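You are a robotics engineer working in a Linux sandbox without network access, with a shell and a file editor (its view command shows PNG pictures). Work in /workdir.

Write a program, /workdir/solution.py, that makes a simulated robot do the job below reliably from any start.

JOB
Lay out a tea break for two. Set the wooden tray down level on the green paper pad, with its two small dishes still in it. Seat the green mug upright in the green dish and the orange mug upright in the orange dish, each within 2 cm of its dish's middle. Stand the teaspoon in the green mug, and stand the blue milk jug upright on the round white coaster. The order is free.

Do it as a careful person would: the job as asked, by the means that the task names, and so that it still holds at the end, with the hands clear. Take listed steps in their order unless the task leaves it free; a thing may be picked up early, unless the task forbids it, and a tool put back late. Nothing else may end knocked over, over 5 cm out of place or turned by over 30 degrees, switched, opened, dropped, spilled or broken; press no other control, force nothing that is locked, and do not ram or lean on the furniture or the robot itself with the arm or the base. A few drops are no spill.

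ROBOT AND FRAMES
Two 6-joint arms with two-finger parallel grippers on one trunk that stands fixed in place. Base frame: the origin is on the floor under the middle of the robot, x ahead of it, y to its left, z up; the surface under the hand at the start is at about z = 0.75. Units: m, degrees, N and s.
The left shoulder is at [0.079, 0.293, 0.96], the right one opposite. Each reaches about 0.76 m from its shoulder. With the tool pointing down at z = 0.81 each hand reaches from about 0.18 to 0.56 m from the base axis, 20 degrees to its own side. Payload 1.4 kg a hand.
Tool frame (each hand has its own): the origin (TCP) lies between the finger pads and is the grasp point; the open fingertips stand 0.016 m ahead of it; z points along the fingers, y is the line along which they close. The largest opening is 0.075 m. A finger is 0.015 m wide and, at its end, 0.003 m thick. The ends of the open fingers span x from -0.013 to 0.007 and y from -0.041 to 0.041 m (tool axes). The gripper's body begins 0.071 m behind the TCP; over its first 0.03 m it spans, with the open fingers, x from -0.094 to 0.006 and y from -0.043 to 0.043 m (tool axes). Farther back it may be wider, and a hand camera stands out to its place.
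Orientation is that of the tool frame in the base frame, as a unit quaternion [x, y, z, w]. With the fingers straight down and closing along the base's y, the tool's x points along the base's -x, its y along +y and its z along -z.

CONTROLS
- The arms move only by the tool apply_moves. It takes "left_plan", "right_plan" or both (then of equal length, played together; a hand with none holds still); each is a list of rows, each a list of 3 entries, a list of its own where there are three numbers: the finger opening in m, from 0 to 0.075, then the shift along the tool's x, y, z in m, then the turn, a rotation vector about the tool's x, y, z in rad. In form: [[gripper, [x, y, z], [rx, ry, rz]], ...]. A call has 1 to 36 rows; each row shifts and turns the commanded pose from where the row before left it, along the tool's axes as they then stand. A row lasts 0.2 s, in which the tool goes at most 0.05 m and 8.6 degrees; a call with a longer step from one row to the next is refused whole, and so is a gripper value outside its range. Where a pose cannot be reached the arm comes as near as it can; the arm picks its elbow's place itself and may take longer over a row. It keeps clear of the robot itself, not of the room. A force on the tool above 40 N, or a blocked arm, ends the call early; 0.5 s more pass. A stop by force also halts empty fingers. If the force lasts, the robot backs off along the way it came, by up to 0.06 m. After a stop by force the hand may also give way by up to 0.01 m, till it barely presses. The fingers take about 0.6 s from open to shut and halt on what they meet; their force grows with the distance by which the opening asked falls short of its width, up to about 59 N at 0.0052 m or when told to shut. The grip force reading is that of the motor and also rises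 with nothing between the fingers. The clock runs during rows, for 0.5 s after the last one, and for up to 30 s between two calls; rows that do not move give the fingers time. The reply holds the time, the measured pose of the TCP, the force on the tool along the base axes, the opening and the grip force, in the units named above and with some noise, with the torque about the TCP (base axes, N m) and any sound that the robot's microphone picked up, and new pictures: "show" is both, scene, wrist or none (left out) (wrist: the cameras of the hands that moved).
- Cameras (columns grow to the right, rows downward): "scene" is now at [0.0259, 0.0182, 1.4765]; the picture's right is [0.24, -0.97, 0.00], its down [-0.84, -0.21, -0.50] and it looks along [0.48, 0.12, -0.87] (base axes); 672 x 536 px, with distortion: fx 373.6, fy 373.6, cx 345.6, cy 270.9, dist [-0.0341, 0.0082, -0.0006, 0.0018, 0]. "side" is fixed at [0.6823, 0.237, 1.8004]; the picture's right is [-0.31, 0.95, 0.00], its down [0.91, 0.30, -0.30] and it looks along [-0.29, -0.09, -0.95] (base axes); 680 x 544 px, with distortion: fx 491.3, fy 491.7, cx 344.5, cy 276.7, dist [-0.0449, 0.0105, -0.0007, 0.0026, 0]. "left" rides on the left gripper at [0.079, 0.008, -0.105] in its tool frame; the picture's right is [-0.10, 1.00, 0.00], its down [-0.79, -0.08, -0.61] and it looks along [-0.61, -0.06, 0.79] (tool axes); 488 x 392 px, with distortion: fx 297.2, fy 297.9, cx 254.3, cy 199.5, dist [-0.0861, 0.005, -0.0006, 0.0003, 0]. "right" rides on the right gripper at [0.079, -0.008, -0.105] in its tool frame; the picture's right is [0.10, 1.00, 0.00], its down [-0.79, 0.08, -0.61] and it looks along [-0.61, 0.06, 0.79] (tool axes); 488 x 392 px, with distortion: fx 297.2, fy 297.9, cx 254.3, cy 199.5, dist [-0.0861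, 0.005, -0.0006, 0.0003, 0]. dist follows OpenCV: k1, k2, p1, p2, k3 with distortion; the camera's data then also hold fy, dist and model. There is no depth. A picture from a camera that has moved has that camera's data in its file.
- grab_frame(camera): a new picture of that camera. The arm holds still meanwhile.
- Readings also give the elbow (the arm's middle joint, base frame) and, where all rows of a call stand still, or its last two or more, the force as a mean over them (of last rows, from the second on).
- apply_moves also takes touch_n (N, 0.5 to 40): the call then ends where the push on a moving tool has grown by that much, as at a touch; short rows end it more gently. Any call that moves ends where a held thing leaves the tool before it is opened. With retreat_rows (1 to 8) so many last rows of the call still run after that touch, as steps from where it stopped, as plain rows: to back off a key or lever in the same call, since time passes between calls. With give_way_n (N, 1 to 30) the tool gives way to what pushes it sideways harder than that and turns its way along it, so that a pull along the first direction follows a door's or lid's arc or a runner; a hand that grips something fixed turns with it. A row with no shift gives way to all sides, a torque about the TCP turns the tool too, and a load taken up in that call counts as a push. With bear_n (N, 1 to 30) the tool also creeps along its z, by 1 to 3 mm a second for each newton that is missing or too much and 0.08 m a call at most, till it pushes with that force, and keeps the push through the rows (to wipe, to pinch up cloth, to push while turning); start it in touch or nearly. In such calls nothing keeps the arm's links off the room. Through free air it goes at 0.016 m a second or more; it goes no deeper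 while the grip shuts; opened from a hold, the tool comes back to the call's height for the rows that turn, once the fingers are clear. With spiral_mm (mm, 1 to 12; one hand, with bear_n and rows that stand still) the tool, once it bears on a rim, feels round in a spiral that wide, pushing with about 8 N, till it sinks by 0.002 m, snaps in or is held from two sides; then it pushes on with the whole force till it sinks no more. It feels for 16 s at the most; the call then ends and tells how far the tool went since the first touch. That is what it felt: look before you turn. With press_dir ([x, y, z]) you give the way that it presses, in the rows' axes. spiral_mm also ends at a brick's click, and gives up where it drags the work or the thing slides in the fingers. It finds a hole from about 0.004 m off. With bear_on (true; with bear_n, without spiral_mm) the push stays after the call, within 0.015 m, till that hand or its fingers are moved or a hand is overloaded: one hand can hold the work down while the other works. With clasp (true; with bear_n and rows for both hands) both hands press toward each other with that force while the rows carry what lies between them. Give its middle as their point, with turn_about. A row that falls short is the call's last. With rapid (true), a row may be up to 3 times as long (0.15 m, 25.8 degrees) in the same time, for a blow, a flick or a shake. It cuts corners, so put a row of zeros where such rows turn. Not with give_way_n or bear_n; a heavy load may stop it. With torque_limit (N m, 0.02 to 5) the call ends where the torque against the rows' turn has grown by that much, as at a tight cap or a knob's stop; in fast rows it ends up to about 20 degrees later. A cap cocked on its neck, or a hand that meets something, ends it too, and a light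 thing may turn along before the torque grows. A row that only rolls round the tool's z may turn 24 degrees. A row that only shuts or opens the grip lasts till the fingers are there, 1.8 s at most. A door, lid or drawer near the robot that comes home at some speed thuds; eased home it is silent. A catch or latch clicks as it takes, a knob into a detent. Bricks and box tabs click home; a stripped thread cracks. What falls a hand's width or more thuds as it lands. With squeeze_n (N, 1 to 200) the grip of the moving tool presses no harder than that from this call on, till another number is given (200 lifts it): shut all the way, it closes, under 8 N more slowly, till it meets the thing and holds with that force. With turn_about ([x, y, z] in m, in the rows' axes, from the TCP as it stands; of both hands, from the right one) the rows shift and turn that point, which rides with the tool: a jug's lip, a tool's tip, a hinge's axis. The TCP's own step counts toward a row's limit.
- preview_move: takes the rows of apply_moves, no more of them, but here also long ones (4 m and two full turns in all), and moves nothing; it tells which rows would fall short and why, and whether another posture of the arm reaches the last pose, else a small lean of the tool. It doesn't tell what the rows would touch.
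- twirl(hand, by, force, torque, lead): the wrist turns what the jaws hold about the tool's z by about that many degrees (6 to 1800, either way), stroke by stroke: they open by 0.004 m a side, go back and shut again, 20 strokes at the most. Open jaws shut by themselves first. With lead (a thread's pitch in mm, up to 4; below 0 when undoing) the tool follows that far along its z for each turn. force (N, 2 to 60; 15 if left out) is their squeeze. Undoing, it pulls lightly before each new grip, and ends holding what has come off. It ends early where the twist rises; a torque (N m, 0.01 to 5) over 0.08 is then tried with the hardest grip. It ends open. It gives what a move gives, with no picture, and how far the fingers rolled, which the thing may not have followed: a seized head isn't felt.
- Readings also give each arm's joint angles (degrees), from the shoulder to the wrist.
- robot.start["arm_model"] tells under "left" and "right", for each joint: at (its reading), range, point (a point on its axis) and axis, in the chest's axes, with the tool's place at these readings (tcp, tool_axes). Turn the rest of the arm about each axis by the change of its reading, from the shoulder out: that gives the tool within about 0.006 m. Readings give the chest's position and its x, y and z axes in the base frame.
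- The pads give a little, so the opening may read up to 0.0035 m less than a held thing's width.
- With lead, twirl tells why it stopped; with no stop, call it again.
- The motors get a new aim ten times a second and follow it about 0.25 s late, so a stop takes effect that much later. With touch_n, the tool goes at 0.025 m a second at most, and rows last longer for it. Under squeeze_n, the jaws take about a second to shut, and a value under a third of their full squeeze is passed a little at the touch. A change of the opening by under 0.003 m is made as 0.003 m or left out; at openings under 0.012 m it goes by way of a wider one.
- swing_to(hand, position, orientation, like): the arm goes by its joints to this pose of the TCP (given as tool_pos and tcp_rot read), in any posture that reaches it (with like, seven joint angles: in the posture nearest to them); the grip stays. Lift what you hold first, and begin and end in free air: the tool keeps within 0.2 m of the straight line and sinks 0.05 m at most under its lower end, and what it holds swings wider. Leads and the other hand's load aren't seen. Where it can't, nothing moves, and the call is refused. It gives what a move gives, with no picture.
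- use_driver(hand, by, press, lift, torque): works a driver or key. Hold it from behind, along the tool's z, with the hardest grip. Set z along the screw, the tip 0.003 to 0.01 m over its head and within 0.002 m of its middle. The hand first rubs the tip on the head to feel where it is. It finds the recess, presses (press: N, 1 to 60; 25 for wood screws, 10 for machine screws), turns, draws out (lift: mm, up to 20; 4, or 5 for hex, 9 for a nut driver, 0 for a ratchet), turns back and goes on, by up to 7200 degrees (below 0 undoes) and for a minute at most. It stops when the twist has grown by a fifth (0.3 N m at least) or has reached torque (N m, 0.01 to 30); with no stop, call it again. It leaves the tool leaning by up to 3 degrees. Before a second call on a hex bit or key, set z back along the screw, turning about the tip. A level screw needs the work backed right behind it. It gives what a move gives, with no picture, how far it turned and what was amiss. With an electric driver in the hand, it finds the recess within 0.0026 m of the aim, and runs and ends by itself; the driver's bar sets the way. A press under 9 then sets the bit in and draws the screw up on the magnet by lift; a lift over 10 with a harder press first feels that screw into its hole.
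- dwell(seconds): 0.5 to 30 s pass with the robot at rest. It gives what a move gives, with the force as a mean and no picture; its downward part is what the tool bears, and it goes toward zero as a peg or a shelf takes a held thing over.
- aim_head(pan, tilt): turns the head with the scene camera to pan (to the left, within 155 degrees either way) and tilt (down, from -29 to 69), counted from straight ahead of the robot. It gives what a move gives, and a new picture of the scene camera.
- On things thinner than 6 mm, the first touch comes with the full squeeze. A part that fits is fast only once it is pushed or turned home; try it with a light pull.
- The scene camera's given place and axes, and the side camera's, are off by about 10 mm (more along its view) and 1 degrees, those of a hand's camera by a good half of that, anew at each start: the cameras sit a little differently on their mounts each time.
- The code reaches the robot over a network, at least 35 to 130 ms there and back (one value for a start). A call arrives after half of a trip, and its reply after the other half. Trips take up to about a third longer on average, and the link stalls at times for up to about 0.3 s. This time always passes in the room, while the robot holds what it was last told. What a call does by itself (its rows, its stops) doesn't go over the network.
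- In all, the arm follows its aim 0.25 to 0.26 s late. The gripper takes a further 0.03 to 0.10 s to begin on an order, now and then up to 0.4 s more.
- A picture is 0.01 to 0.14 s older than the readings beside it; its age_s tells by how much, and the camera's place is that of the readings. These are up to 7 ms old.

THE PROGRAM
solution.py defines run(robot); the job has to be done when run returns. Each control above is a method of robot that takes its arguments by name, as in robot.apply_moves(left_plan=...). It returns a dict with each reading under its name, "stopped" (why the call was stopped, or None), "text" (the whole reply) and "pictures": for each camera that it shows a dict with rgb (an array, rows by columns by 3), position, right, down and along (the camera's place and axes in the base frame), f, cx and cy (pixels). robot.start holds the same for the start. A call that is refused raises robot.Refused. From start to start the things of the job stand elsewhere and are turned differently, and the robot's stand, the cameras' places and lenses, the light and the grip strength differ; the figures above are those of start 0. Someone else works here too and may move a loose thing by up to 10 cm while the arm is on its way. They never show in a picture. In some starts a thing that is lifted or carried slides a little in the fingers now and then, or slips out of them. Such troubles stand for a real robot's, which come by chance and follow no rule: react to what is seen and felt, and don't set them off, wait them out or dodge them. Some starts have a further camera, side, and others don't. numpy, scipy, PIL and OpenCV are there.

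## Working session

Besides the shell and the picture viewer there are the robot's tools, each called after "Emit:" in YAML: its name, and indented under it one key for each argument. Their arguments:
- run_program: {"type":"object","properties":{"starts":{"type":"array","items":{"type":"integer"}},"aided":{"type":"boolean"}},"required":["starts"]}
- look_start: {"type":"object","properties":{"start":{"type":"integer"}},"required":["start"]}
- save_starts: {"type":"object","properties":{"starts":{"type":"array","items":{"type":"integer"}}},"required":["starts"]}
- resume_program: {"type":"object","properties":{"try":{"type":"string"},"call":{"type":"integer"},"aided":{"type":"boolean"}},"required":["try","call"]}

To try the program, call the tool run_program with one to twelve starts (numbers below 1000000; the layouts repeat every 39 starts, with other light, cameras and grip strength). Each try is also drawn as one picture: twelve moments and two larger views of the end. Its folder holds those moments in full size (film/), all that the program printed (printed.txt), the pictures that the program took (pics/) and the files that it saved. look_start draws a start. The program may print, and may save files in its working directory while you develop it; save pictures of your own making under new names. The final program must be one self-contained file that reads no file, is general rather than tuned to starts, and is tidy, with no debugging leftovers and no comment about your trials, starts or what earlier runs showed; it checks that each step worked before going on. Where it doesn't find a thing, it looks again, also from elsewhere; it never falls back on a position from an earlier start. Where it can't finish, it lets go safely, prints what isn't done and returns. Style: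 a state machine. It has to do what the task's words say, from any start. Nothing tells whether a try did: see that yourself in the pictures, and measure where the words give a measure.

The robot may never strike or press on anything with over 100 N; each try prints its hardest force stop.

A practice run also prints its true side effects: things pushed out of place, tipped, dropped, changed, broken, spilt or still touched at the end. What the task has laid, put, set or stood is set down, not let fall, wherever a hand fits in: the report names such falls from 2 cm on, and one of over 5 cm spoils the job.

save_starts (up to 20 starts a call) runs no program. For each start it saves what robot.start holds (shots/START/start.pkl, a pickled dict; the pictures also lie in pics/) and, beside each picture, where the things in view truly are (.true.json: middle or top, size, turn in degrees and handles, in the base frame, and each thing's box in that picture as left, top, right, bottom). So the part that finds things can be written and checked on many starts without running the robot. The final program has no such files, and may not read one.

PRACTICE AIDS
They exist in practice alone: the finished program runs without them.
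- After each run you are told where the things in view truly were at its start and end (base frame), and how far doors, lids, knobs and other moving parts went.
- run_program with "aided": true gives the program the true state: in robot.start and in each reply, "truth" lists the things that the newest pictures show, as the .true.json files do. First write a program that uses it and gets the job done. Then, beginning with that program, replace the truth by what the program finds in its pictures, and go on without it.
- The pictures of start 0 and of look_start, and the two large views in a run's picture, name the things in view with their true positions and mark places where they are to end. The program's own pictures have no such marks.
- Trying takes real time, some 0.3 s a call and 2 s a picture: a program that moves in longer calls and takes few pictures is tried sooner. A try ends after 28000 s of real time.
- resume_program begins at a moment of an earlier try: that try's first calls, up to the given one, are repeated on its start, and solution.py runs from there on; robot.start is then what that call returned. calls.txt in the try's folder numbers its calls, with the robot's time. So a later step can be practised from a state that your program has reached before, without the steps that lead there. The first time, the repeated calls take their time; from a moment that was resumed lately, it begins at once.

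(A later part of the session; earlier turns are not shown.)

View /workdir/out/m1.png

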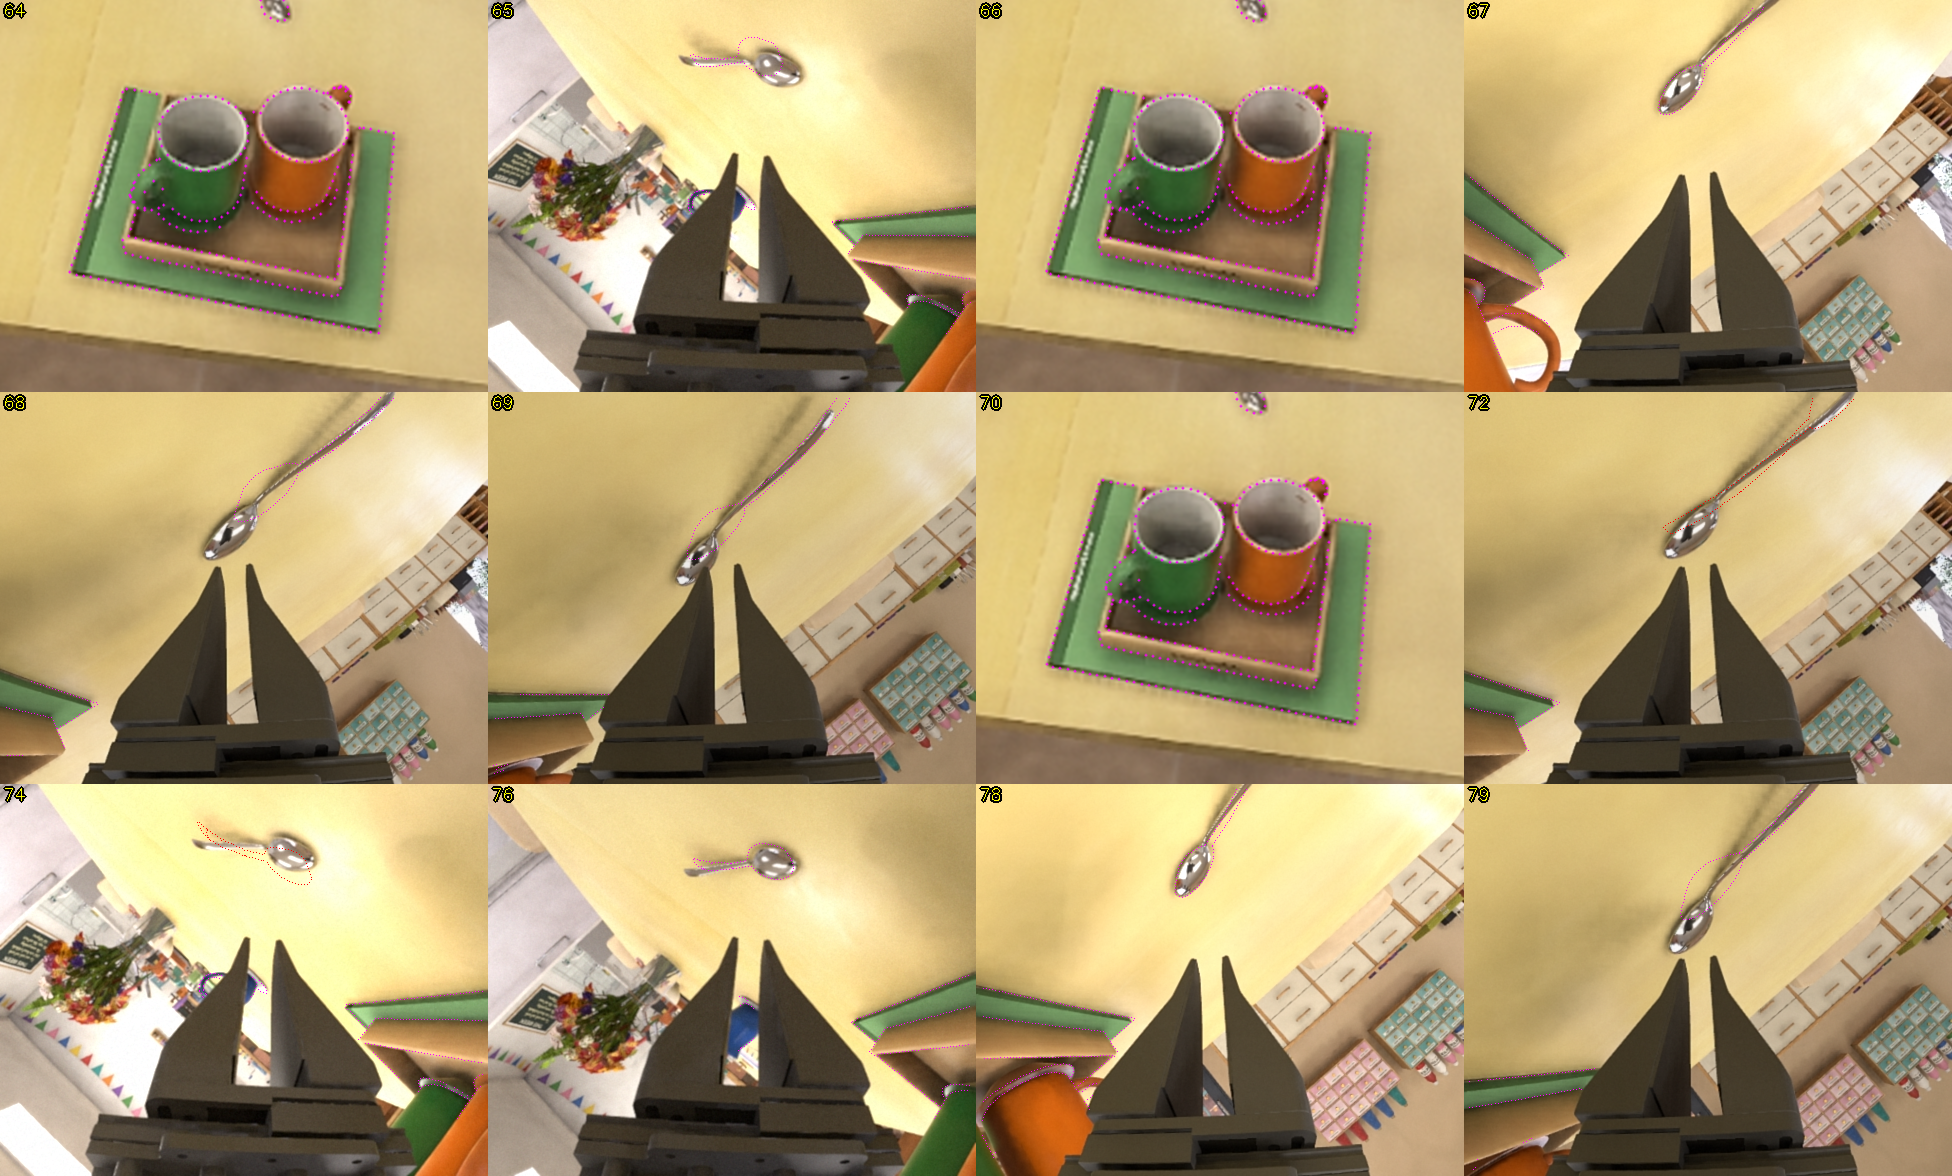

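```bash
cd /workdir; cat prog/b_things.py; sed -n 1,250p prog/c_scene.py
```

```text
# ---------------------------------------------------------------- the things

def ring(radius, z, count=40):
    angles = np.arange(count) * 2 * np.pi / count
    return np.c_[radius * np.cos(angles), radius * np.sin(angles), np.full(count, z)]


def lathe(*profile, count=40):
    return np.vstack([ring(radius, z, count) for radius, z in profile])


def oblong(half_x, half_y, z, count=12):
    corners = np.array([(-1, -1), (1, -1), (1, 1), (-1, 1), (-1, -1)]) * (half_x, half_y)
    flat = np.vstack([np.linspace(a, b, count, endpoint=False) for a, b in zip(corners, corners[1:])])
    return np.c_[flat, np.full(len(flat), z)]


def tube(sections):
    """Convex pieces that join each cross-section to the next."""
    return [np.vstack(pair) for pair in zip(sections, sections[1:])]


def handle_sections(x, z, reach, rise, thick, wide):
    """Cross-sections of a handle that loops round (x, z)."""
    around = np.arange(8) * np.pi / 4
    return np.array([np.c_[x + (reach + thick * np.cos(around)) * np.cos(angle), wide * np.sin(around),
                           z + (rise + thick * np.cos(around)) * np.sin(angle)]
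                     for angle in np.radians(np.linspace(-105, 110, 9))])


@dataclass
class Probe:
    """Points of a thing at which a picture must show a paint."""
    paint: str
    points: np.ndarray
    beside: tuple = ()          # sets of points just off the thing, each of which must look different
    facing: np.ndarray = None   # for each point, the side from which it can be seen
    against: str = "table"      # the paint that is expected beside it


@dataclass
class Shape:
    """A kind of thing. Its origin is at its foot; a handle points along x, the spoon's stem against it."""
    parts: list              # (paint, convex pieces), in the order in which they cover each other
    probes: list
    solids: list             # rounded blocks to keep clear of: x, half length, half width, rounding, bottom, top
    level: int               # things of a higher level stand on those of a lower one
    yaws: range = range(1)   # the turns at which the probes are tried
    weight: float = 0.0
    findable: float = 0.4    # the share of it that must be in sight for it to be found anew
    lying: tuple = ()        # each tilt and roll at which it can rest on its side and its handle


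MUG_HEIGHT, MUG_RADIUS, MUG_FLOOR = 0.095, 0.039, 0.008
MUG_HANDLE = (0.0448, 0.057, 0.027, 0.0285)
HANDLE_HOLE = (0.057, 0, 0.06)   # of the mugs and of the jug
PAD_HEIGHT, COASTER_HEIGHT, TRAY_FLOOR, DISH_SEAT = 0.007, 0.005, 0.005, 0.0175
TRAY_HALF, PAD_HALF = np.array([0.085, 0.1]), np.array([0.106, 0.1405])
SPOON_TIP, SPOON_END = 0.022, -0.118
STEM_X, STEM_HALF, STEM_Z = np.transpose([(SPOON_END, 0.004, 0.002), (-0.098, 0.0048, 0.008), (-0.073, 0.0035, 0.012),
                                          (-0.043, 0.002, 0.013), (-0.021, 0.002, 0.0105)])
SPOON_UPRIGHT = turn("y", 90) @ shift(-SPOON_TIP, 0, -0.009)   # standing on its tip
ABOVE_MOUTH = lathe((MUG_RADIUS, MUG_HEIGHT), (0.06, 0.135))   # where its stem may be once it leans in a mug
END_FOR_END = shift(z=MUG_HEIGHT) @ turn("x", 180)


def mug_shape(paint):
    body = lathe((0.0328, 0), (0.0373, 0.005), (0.0395, 0.0965))
    wall = lathe((0.034, 0.015), (0.036, 0.045), (0.038, 0.08), count=20)
    mouth = lathe((0.031, 0.095), (0.02, 0.095), count=12)
    return Shape(
        parts=[(paint, [body] + tube(handle_sections(*MUG_HANDLE, 0.0045, 0.007))),
               ("mouth", [ring(0.038, 0.0965)]), ("clay", [ring(0.033, 0)])],
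        probes=[Probe(paint, wall, facing=wall * (1, 1, 0)), Probe("mouth", mouth, facing=mouth * (0, 0, 1))],
        solids=[(0, 0, 0, MUG_RADIUS, 0, MUG_HEIGHT), (0.055, 0.015, 0, 0.007, 0.025, 0.09)],
        level=3, weight=3.2, lying=((89, 64),))


def jug_shape():
    spout = [(-0.038, y, 0.1005) for y in (-0.003, 0.003)]
    body = [lathe((0.0247, 0), (0.0325, 0.02), (0.0371, 0.038), (0.0345, 0.055), (0.0297, 0.074)),
            lathe((0.0297, 0.074), (0.028, 0.085)), np.vstack([lathe((0.028, 0.085), (0.0303, 0.1005)), spout])]
    return Shape(
        parts=[("blue", body + tube(handle_sections(0.04, 0.065, 0.032, 0.027, 0.004, 0.006)))],
        probes=[Probe("blue", lathe((0.019, 0.008), (0.031, 0.038), (0.024, 0.097), count=16))],
        solids=[(0, 0, 0, 0.037, 0, 0.062), (0, 0, 0, 0.03, 0.062, 0.1), (-0.03, 0.004, 0, 0.005, 0.085, 0.1),
                (0.05, 0.02, 0, 0.006, 0.034, 0.096)],
        level=3, weight=3.0, lying=((76, 60), (96, 68)))


def spoon_shape():
    bowl = np.vstack([ring(1, 0.0105) * (SPOON_TIP, 0.0145, 1), ring(1, 0.002) * (0.011, 0.007, 1)])
    stem = tube([np.array([(x, y, z + dz) for y in (-half, half) for dz in (-0.001, 0.001)])
                 for x, half, z in zip(STEM_X, STEM_HALF, STEM_Z)])
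    along = np.linspace(SPOON_END + 0.006, -0.03, 20)
    spine = np.c_[along, 0 * along, np.interp(along, STEM_X, STEM_Z)]
    return Shape(
        parts=[("steel", [bowl] + stem)],
        probes=[Probe("steel", ring(0.008, 0.01, 14), [ring(radius, 0.01, 14) for radius in (-0.03, 0.03)]),
                Probe("steel", spine, [spine + (0, y, 0) for y in (-0.013, 0.013)])],
        solids=[(-0.056, 0.056, 0, 0.006, 0, 0.014), (0, 0.007, 0, 0.015, 0, 0.012)],
        level=1, yaws=range(0, 360, 2), weight=0.3, findable=0.55)


def tray_shape():
    out = np.sign(oblong(1, 1, 0)) * (abs(oblong(1, 1, 0)) == 1)
    foot, top = oblong(*TRAY_HALF, 0), oblong(*TRAY_HALF, 0.03)
    return Shape(
        parts=[("wood", [np.vstack([oblong(0.083, 0.099, z) for z in (0, 0.029)])]),
               ("shade", [oblong(0.079, 0.094, 0.029)])],
        probes=[Probe("wood", foot - 0.003 * out + (0, 0, 0.011), [foot + 0.008 * out], out + (0, 0, 0.2)),
                Probe("wood", top - 0.006 * out - (0, 0, 0.002), [top + 0.007 * out], (0, 0, 0.2) - out)],
        solids=[(0, *TRAY_HALF, 0, 0, 0.03)],
        level=1, yaws=range(-90, 90, 5), weight=4.2)


def dish_shape(paint):
    return Shape(
        parts=[(paint, [ring(0.045, 0.0185)])],
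        probes=[Probe(paint, ring(0.035, 0.015), [ring(0.054, 0.018)], against="shade")],
        solids=[(0, 0, 0, 0.036, 0, 0.011), (0, 0, 0, 0.045, 0.011, 0.018)],
        level=2)


def pad_shape():
    return Shape(
        parts=[("paper", [oblong(*PAD_HALF + 0.001, PAD_HEIGHT)])],
        probes=[Probe("paper", ring(0.098, PAD_HEIGHT, 24)),
                Probe("paper", oblong(*PAD_HALF - 0.011, PAD_HEIGHT), [oblong(*PAD_HALF + 0.011, PAD_HEIGHT)])],
        solids=[(0, *PAD_HALF, 0, 0, PAD_HEIGHT)],
        level=0, yaws=range(-90, 90, 4))


def coaster_shape():
    return Shape(
        parts=[("white", [ring(0.047, COASTER_HEIGHT)])],
        probes=[Probe("white", ring(0.04, COASTER_HEIGHT), [ring(0.056, COASTER_HEIGHT)])],
        solids=[(0, 0, 0, 0.047, 0, COASTER_HEIGHT)],
        level=0)


SHAPES = {"jug": jug_shape(), "green mug": mug_shape("green"), "orange mug": mug_shape("orange"),
          "green dish": dish_shape("mint"), "orange dish": dish_shape("peach"), "tray": tray_shape(),
          "pad": pad_shape(), "coaster": coaster_shape(), "spoon": spoon_shape()}
DISHES = {"green mug": "green dish", "orange mug": "orange dish"}
SUPPORTS = {"tray": "pad", **DISHES, "jug": "coaster", "spoon": "green mug"}   # in the order of the work
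VESSELS = ("jug", *DISHES)
PLATE_HALF, PLATE_TOP = (0.15, 0.45), 0.89   # the plate on which the arms stand


def with_contents(name):
    return (name, *DISHES.values()) if name == "tray" else (name,)


def skin_balls(name):
    """Points spread over the outside of a thing, as balls without a radius."""
    points = np.vstack([piece for _, pieces in SHAPES[name].parts for piece in pieces])
    chosen = [points[0]]
    while len(chosen) < 30:
        chosen.append(points[np.linalg.norm(points[:, None] - chosen, axis=2).min(1).argmax()])
    return np.c_[chosen, np.zeros(len(chosen))]


SKINS = {name: skin_balls(name) for name in SHAPES}


def can_faces():
    """Points and normals on the wall, foot, mouth and handle of a can that stands in for a toppled vessel."""
    wall = lathe(*[(0.036, z) for z in (0.012, 0.036, 0.06, 0.084)], count=16)
    loop = np.tile(handle_sections(*MUG_HANDLE, 0, 0)[1:-1, 0], (2, 1))
    return ((wall, wall * (1, 1, 0) / 0.036), (ring(0.022, 0, 12), np.tile((0, 0, -1), (12, 1))),
            (ring(0.026, MUG_HEIGHT, 12), np.tile((0, 0, 1), (12, 1))),
            (loop, np.repeat([(0, 1, 0), (0, -1, 0)], len(loop) // 2, 0)))


def finger_pieces(gap):
    sections = [np.array([(x, y, z) for x in (0.0054, back) for y in (0, thick)]) + (0, gap / 2 + 0.0004, 0)
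                for z, back, thick in ((0.016, -0.008, 0.003), (-0.009, -0.024, 0.0067), (-0.03, -0.038, 0.0156),
                                       (-0.05, -0.052, 0.0243), (-0.071, -0.066, 0.0233))]
    return [piece * (1, side, 1) for piece in tube(sections) for side in (1, -1)]


def palm_pieces(gap):
    blocks = ((-0.029, 0, 0.041, gap / 2 + 0.03, -0.065), (-0.046, 0.005, 0.044, 0.065, -0.068))
    return [np.vstack([oblong(half_x, half_y, z) + (x, y, 0) for z in (-0.1, front)])
            for x, y, half_x, half_y, front in blocks]


def arm_pieces(side, joints, gap):
    """Convex pieces that amply cover an arm as seen from afar."""
    links = link_poses(side, joints)
    corners = np.transpose(grid(*[(-1, 1)] * 3))
    foot, upper_arm = (np.array([(0, 0, z, 0.05) for z in ends]) for ends in ((-0.05, 0), (0, UPPER_ARM)))
    groups = [(links[0], foot), (links[1], upper_arm), (links[2], LINK_BALLS[2]), (links[3], LINK_BALLS[3])]
    groups += [(links[-1], balls) for balls in (PALM_BALLS[:-3], PALM_BALLS[-3:], *np.split(finger_balls(gap), 2))]
    return [transform(pose, (balls[:, None, :3] + corners * (0.012 + 0.7 * balls[:, None, 3:])).reshape(-1, 3))
            for pose, balls in groups]
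# ---------------------------------------------------------------- seeing

# Each paint as log red over green, log blue over green and log brightness, all relative to the table top.
PAINTS = {"table": (0, 0, 0), "paper": (-0.42, -0.03, -0.14), "green": (-0.62, -0.4, -0.8),
          "orange": (0.54, -0.8, -0.8), "mint": (-0.48, -0.1, -0.28), "peach": (0.34, -0.15, -0.35),
          "blue": (-0.62, 0.87, -1.0), "white": (-0.09, 0.34, 0.19), "wood": (0.12, 0, -0.2),
          "mouth": (-0.05, 0.26, -0.3), "steel": (-0.02, 0.3, -0.4), "dark": (-0.08, 0.3, -1.5),
          "shade": (0.2, 0.05, -0.85), "clay": (0, 0.11, -0.45)}
MUG_ENDS = ("clay", "mouth")   # the paints of a mug's foot and of its inside
FOUND, IN_SIGHT = 0.6, 0.3   # the least match, and the least share in sight, at which a thing counts as seen
OUTLINED = 0.45              # the share of its outline that must lie on edges to bear that out


def contrast_axis(paint, behind):
    """Weights that turn the difference between two paints into 1, trusting hue more than brightness."""
    change = np.subtract(paint, behind)
    weighted = change * (1, 0.6, 0.15)
    return weighted / np.maximum((weighted * change).sum(-1, keepdims=True), 1e-3)


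def backdrops(layers):
    """The colour behind a thing that stands on the bare table, or before each of the layers."""
    return np.array([PAINTS["table"]] + [PAINTS[paint or "table"] for _, paint, _ in layers])


def log_colours(rgb):
    red, green, blue = np.moveaxis(np.log(rgb.astype(np.float32) + 6), 2, 0)
    return np.dstack([red - green - 0.09, blue - green + 0.35, green - 5.3])


def colour_cast(picture):
    """By how much the hue of the table top in a picture is off. Overexposed parts of it tell nothing."""
    rgb = picture["rgb"][::4, ::4]
    colour = log_colours(rgb)
    table = (abs(colour) < (0.16, 0.12, 0.5)).all(2)
    telling = table & (rgb.max(2) < 252)
    if telling.mean() < 0.05:
        return np.zeros(3)
    return np.median(colour[telling], 0) * (1, 1, 0) * telling.sum() / table.sum()


class View:
    """A picture, with maps of how well each pixel suits each paint."""

    def __init__(self, picture, cast=0):
        self.rgb = picture["rgb"].astype(np.float32)
        self.size = np.array(self.rgb.shape[1::-1])
        self.focal = np.array([picture["f"], picture.get("fy", picture["f"])])
        self.centre = np.array([picture["cx"], picture["cy"]])
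        self.distortion = picture.get("dist", np.zeros(5))
        axes = Rotation.from_matrix(np.transpose([picture[key] for key in ("right", "down", "along")]))
        self.given_pose = frame(picture["position"], axes.as_matrix())
        self.colour = log_colours(cv2.GaussianBlur(self.rgb, (0, 0), 0.7)) - np.float32(cast)
        u, v, light = np.moveaxis(self.colour, 2, 0)
        greenish, reddish = ramp(u, -0.15, -0.3) * ramp(v, 0.4, 0.25), ramp(u, 0.14, 0.24)
        grey = ramp(v, 0.08, 0.18) * ramp(abs(u + 0.04), 0.24, 0.16)
        woody = ramp(u, -0.08, 0) * ramp(u, 0.5, 0.38)
        self.maps = {"paper": greenish, "mint": greenish, "green": ramp(u + 0.15 * v, -0.1, -0.22) * ramp(v, 0.2, 0.1),
                     "peach": reddish * ramp(u - 0.8 * v + 0.3 * light, -0.05, 0.1), "orange": reddish,
                     "blue": ramp(v - u, 0.6, 0.9) * ramp(v, 0.35, 0.5), "white": grey * ramp(light, -0.7, -0.4),
                     "mouth": grey * ramp(light, -2.2, -1.7), "steel": ramp(v, -0.15, -0.05) * ramp(abs(u), 0.3, 0.2),
                     "wood": woody, "shade": woody, "dark": ramp(light, -0.4, -0.8),
                     "clay": ramp(abs(u), 0.14, 0.08) * ramp(abs(v - 0.11), 0.1, 0.06) * ramp(light, -1.1, -0.8),
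                     "table": ramp(abs(u), 0.16, 0.12) * ramp(v, 0.11, 0.08) * ramp(light, -0.8, -0.6)}

    def pixels(self, points):
        x, y = np.moveaxis(points[..., :2] / np.maximum(points[..., 2:], 1e-3), -1, 0)
        k1, k2, p1, p2 = self.distortion[:4]
        r2 = np.minimum(x * x + y * y, 2.0)
        k = 1 + k1 * r2 + k2 * r2 * r2
        return np.stack([x * k + 2 * p1 * x * y + p2 * (r2 + 2 * x * x),
                         y * k + 2 * p2 * x * y + p1 * (r2 + 2 * y * y)], -1) * self.focal + self.centre

    def inside(self, pixels, border=1):
        return ((pixels > border) & (pixels < self.size - 1 - border)).all(-1)

    def sample(self, image, pixels):
        return cv2.remap(image, pixels.astype(np.float32), None, cv2.INTER_LINEAR, borderMode=cv2.BORDER_REPLICATE)

    def match(self, probes, poses, hidden):
        """For poses in the camera's frame: how well the probes suit the picture, and the share of them in sight."""
        scores, shares = [], []
        for probe in probes:
            points = transform(poses, probe.points)
            pixels = self.pixels(points)
            weight = np.ones(points.shape[:2])
            if probe.facing is not None:
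                facing = probe.facing @ np.swapaxes(poses[:, :3, :3], 1, 2)
                cosine = -(facing * points).sum(2) / np.linalg.norm(facing, axis=2) / np.linalg.norm(points, axis=2)
                weight = ramp(cosine, 0.03, 0.2)
            seen = weight * self.inside(pixels) * (points[..., 2] > 0.03) * (self.sample(hidden, pixels) == 0)
            suits = self.sample(self.maps[probe.paint], pixels)
            for beside in (self.pixels(transform(poses, others)) for others in probe.beside):
                seen *= self.inside(beside) * (self.sample(hidden, beside) == 0)
                change = self.sample(self.colour, pixels) - self.sample(self.colour, beside)
                contrast = change @ contrast_axis(PAINTS[probe.paint], PAINTS[probe.against])
                suits = np.minimum(suits, ramp(contrast, 0.05, 0.35))
            scores.append(((seen * suits).sum(1) + FOUND) / (seen.sum(1) + 1))
            shares.append(seen.sum(1) / np.maximum(weight.sum(1), 1e-6))
        return (np.min(scores, 0) + np.mean(scores, 0)) / 2, np.mean(shares, 0)

    def ranking(self, probes, poses, hidden):
        """The indices of the poses, from the best match down. A match counts for less if little of it is in sight."""
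        parts = [part for part in np.array_split(poses, 1 + len(poses) // 4000) if len(part)]
        results = [self.match(probes, part, hidden) for part in parts]
        return np.argsort(np.concatenate([[]] + [(0.3 - score) * np.sqrt(share) for score, share in results]))

    def coverage(self, poses, *gains):
        """For poses of a can in the camera's frame: the sum of one map over each of its faces."""
        total = 0
        for (points, normals), gain in zip(can_faces(), gains):
            points, normals = transform(poses, points), normals @ np.swapaxes(poses[:, :3, :3], 1, 2)
            area, pixels = -(normals * points).sum(2) / np.linalg.norm(points, axis=2), self.pixels(points)
            total += (area.clip(0) * self.inside(pixels) * (points[..., 2] > 0.03) * self.sample(gain, pixels)).sum(1)
        return total

    @staticmethod
    def outlines(pieces):
        """The corners of each convex piece's outline, in the camera's frame."""
        for piece in pieces:
            piece = piece[piece[:, 2] > 0.02]
            flat = (piece[:, :2] / piece[:, 2:]).astype(np.float32)
            if len(piece) > 2 and (flat.min(0) < 1.5).all() and (flat.max(0) > -1.5).all():
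                corners = cv2.convexHull(flat, returnPoints=False)[:, 0]
                yield piece[np.r_[corners, corners[0]]]

    def draw(self, layers):
        """For layers (owner, paint, pieces) from back to front: the number of the one that each pixel shows."""
        index = np.zeros(self.rgb.shape[:2], np.uint8)
        for number, (_, _, pieces) in enumerate(layers, 1):
            for corners in self.outlines(pieces):
                eighths = np.round(np.clip(self.pixels(corners), -3000, 3000) * 8).astype(np.int32)
                cv2.fillPoly(index, [eighths], number, shift=3)
        return index

    def trace(self, layers, spacing=4):
        """Samples the outlines that stay in sight: their layer, the layer behind, the point and its normal."""
        samples = [np.zeros((0, 6))]
        for number, (_, paint, pieces) in enumerate(layers, 1):
            for corners in self.outlines(pieces if paint else ()):
                sides = np.diff(np.clip(self.pixels(corners), -3000, 3000), axis=0)
                lengths = np.hypot(*sides.T) + 1e-9
                ends = np.r_[0, np.cumsum(lengths)]
                way = np.arange(spacing / 2, ends[-1], spacing)
                k = np.searchsorted(ends, way) - 1
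                share = ((way - ends[k]) / lengths[k])[:, None]
                share = share * corners[k, 2:] / (share * corners[k, 2:] + (1 - share) * corners[k + 1, 2:])
                samples.append(np.c_[np.full(len(k), number), corners[k] + (corners[k + 1] - corners[k]) * share,
                                     sides[k, ::-1] * (1, -1) / lengths[k, None]])
        samples = np.vstack(samples)
        samples = samples[self.inside(self.pixels(samples[:, 1:4]), 5)]
        layer, points, normals = samples[:, 0].astype(int), samples[:, 1:4], samples[:, 4:]
        index, pixels = self.draw(layers), self.pixels(points)
        deep, within, behind, far = (index[tuple(np.round(pixels + off * normals).astype(int).T[::-1])]
                                     for off in (-3, -1, 2.5, 4.5))
        free = (within == layer) & (deep <= layer) & (behind < layer) & (far < layer)
        return layer[free], behind[free], points[free], normals[free]

    def edges(self, paint, behind, points, normals, reach):
        """Looks across one outline for a paint's edge: how many pixels out it lies, and how sure that is."""
        pixels = self.pixels(points)

        def across(image, offsets):
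            return self.sample(image, pixels[:, None] + normals[:, None] * offsets[..., None])

        wide = np.arange(-reach - 4, reach + 5.0)[None]
        level = (across(self.colour, wide) * contrast_axis(PAINTS[paint], behind)[:, None]).sum(2)
        step = cv2.filter2D(level, -1, np.array([[0.2, 0.4, 0.4, 0, -0.4, -0.4, -0.2]]))
        suits = across(self.maps[paint], wide)
        peak = (step[:, 4:-4] >= step[:, 3:-5]) & (step[:, 4:-4] >= step[:, 5:-3])
        sure = peak * ramp(step[:, 4:-4], 0.05, 0.55) * np.maximum(suits[:, 3:-5], suits[:, 2:-6])
        offsets, rows, expected, slack = wide[0, 4:-4], np.arange(len(pixels)), 0, reach
        if reach > 5:   # the whole outline votes on where it has shifted to
            shifts = np.transpose(grid(*[np.linspace(-reach, reach, 25)] * 2))
            shifts = shifts[np.hypot(*shifts.T) <= reach]
            slack = 2 + reach / 8
            widened = cv2.dilate(sure, np.ones((1, 1 + 2 * int(slack / 2)), np.uint8))
            votes = widened[rows, np.round(shifts @ normals.T).astype(int) + reach].sum(1)
            expected = normals @ shifts[np.argmax(votes * (1 - 0.3 * (shifts ** 2).sum(1) / reach ** 2)), :, None]
        nearness = np.exp(-0.7 * ((offsets - expected) / slack) ** 2) * np.ones_like(sure)
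        best = np.argmax(sure * nearness, 1)
        fine = offsets[best, None] + np.arange(-3, 3.1, 0.5)
        strip = across(self.rgb, fine)
        slope = -(np.diff(strip, axis=1) * (strip[:, :3].mean(1) - strip[:, -3:].mean(1))[:, None]).sum(2)
        slope = np.maximum(slope, 0) ** 2 + 1e-6
        sure = sure[rows, best] * (nearness[rows, best] > 0.1)
        return (slope * (fine[:, 1:] - 0.25)).sum(1) / slope.sum(1), sure * (sure > 0.2)


def changed_share(before, after):
    """How much of the disc in a square patch shows colours that were nowhere near there before."""
    after = after - np.median(after - before, (0, 1))
    near = np.ones((3, 3), np.uint8)
    excess = np.maximum(after - cv2.dilate(before, near), cv2.erode(before, near) - after)
    disc = cv2.getStructuringElement(cv2.MORPH_ELLIPSE, before.shape[:2]) > 0
    return (excess.max(2) > 0.06)[disc].mean()


def spread(shifts, turns):
    """Standard deviations of a step, from millimetres and degrees."""
    return np.r_[np.broadcast_to(shifts, 3) / 1000, np.radians(np.broadcast_to(turns, 3))]


CAMERA_ERROR, MOUNT_ERROR = spread((8, 8, 14), 0.9), spread((3, 3, 6), 0.5)
JOINT_ERROR, FLEX = np.radians((0.8, 0.6, 0.6, 2.0, 2.0, 3.0)), spread(1.5, 0.7)
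STANDING, IN_HAND = spread((12, 12, 0.5), (0.3, 0.3, 12)), spread((4, 1, 7), (2, 3, 2))
SET_DOWN, LEANING, LYING = spread((4, 4, 1.5), (1.5, 1.5, 4)), spread(10, 12), spread((10, 3, 10), (2, 10, 8))
DRIFT, SLIDE = spread((1, 1, 0.1), (0.05, 0.05, 1)), spread((1.5, 0.3, 2), (0.7, 1, 0.7))


class Scene:
    """Where things, hands and cameras truly are: a tree of poses, each with a Kalman filtered correction.

    A hand's pose is its reading, corrected for constant errors of the joints and for a flex that
    changes with the posture. Every picture is fitted with all of these at once.
    """

    def __init__(self, start):
        nodes = [*SHAPES, *SIDES, *(side + " joints" for side in SIDES),
                 *(name + " camera" for name in (*SIDES, "scene", "side"))]
        self.slot = {node: slice(6 * i, 6 * i + 6) for i, node in enumerate(nodes)}
        self.mean, self.covariance = np.zeros(6 * len(nodes)), np.eye(6 * len(nodes))
        self.parent, self.base, self.lever, self.joints, self.gap = {}, {}, {}, {}, {}
        self.missing = set(SHAPES)
        self.refuted = {name: [] for name in SHAPES}   # where a hand has looked for it in vain
        self.unsteady = set()                          # vessels that may lean or lie
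        self.set_down = set()                          # things that still stand as a hand left them
        self.bare_table = np.zeros((0, 2), np.float32)
        self.empty_mouths = []                         # views of the green mug without the spoon
        self.casts = {camera: [colour_cast(picture)] for camera, picture in start["pictures"].items()}
        for side in SIDES:
            self.reset(side + " joints", None, np.eye(4), JOINT_ERROR)
            self.reset(side, side + " joints", np.eye(4), FLEX)
        self.read(start)
        for side in SIDES:
            mount = np.linalg.inv(self.reading(side)) @ View(start["pictures"][side]).given_pose
            self.reset(side + " camera", side, mount, MOUNT_ERROR)
        for camera in ("scene", "side"):
            self.reset(camera + " camera", None, np.eye(4), CAMERA_ERROR)

    def reset(self, node, parent, pose, deviation):
        slot = self.slot[node]
        self.parent[node], self.base[node], self.mean[slot] = parent, pose, 0
        self.covariance[slot], self.covariance[:, slot] = 0, 0
        self.loosen(node, deviation)

    def loosen(self, node, deviation):
        """Adds to the doubt about a pose. For a held thing the deviations go along and about the axes of the tool."""
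        steps = np.diag(deviation)
        if node in SHAPES and self.parent[node] in SIDES:
```

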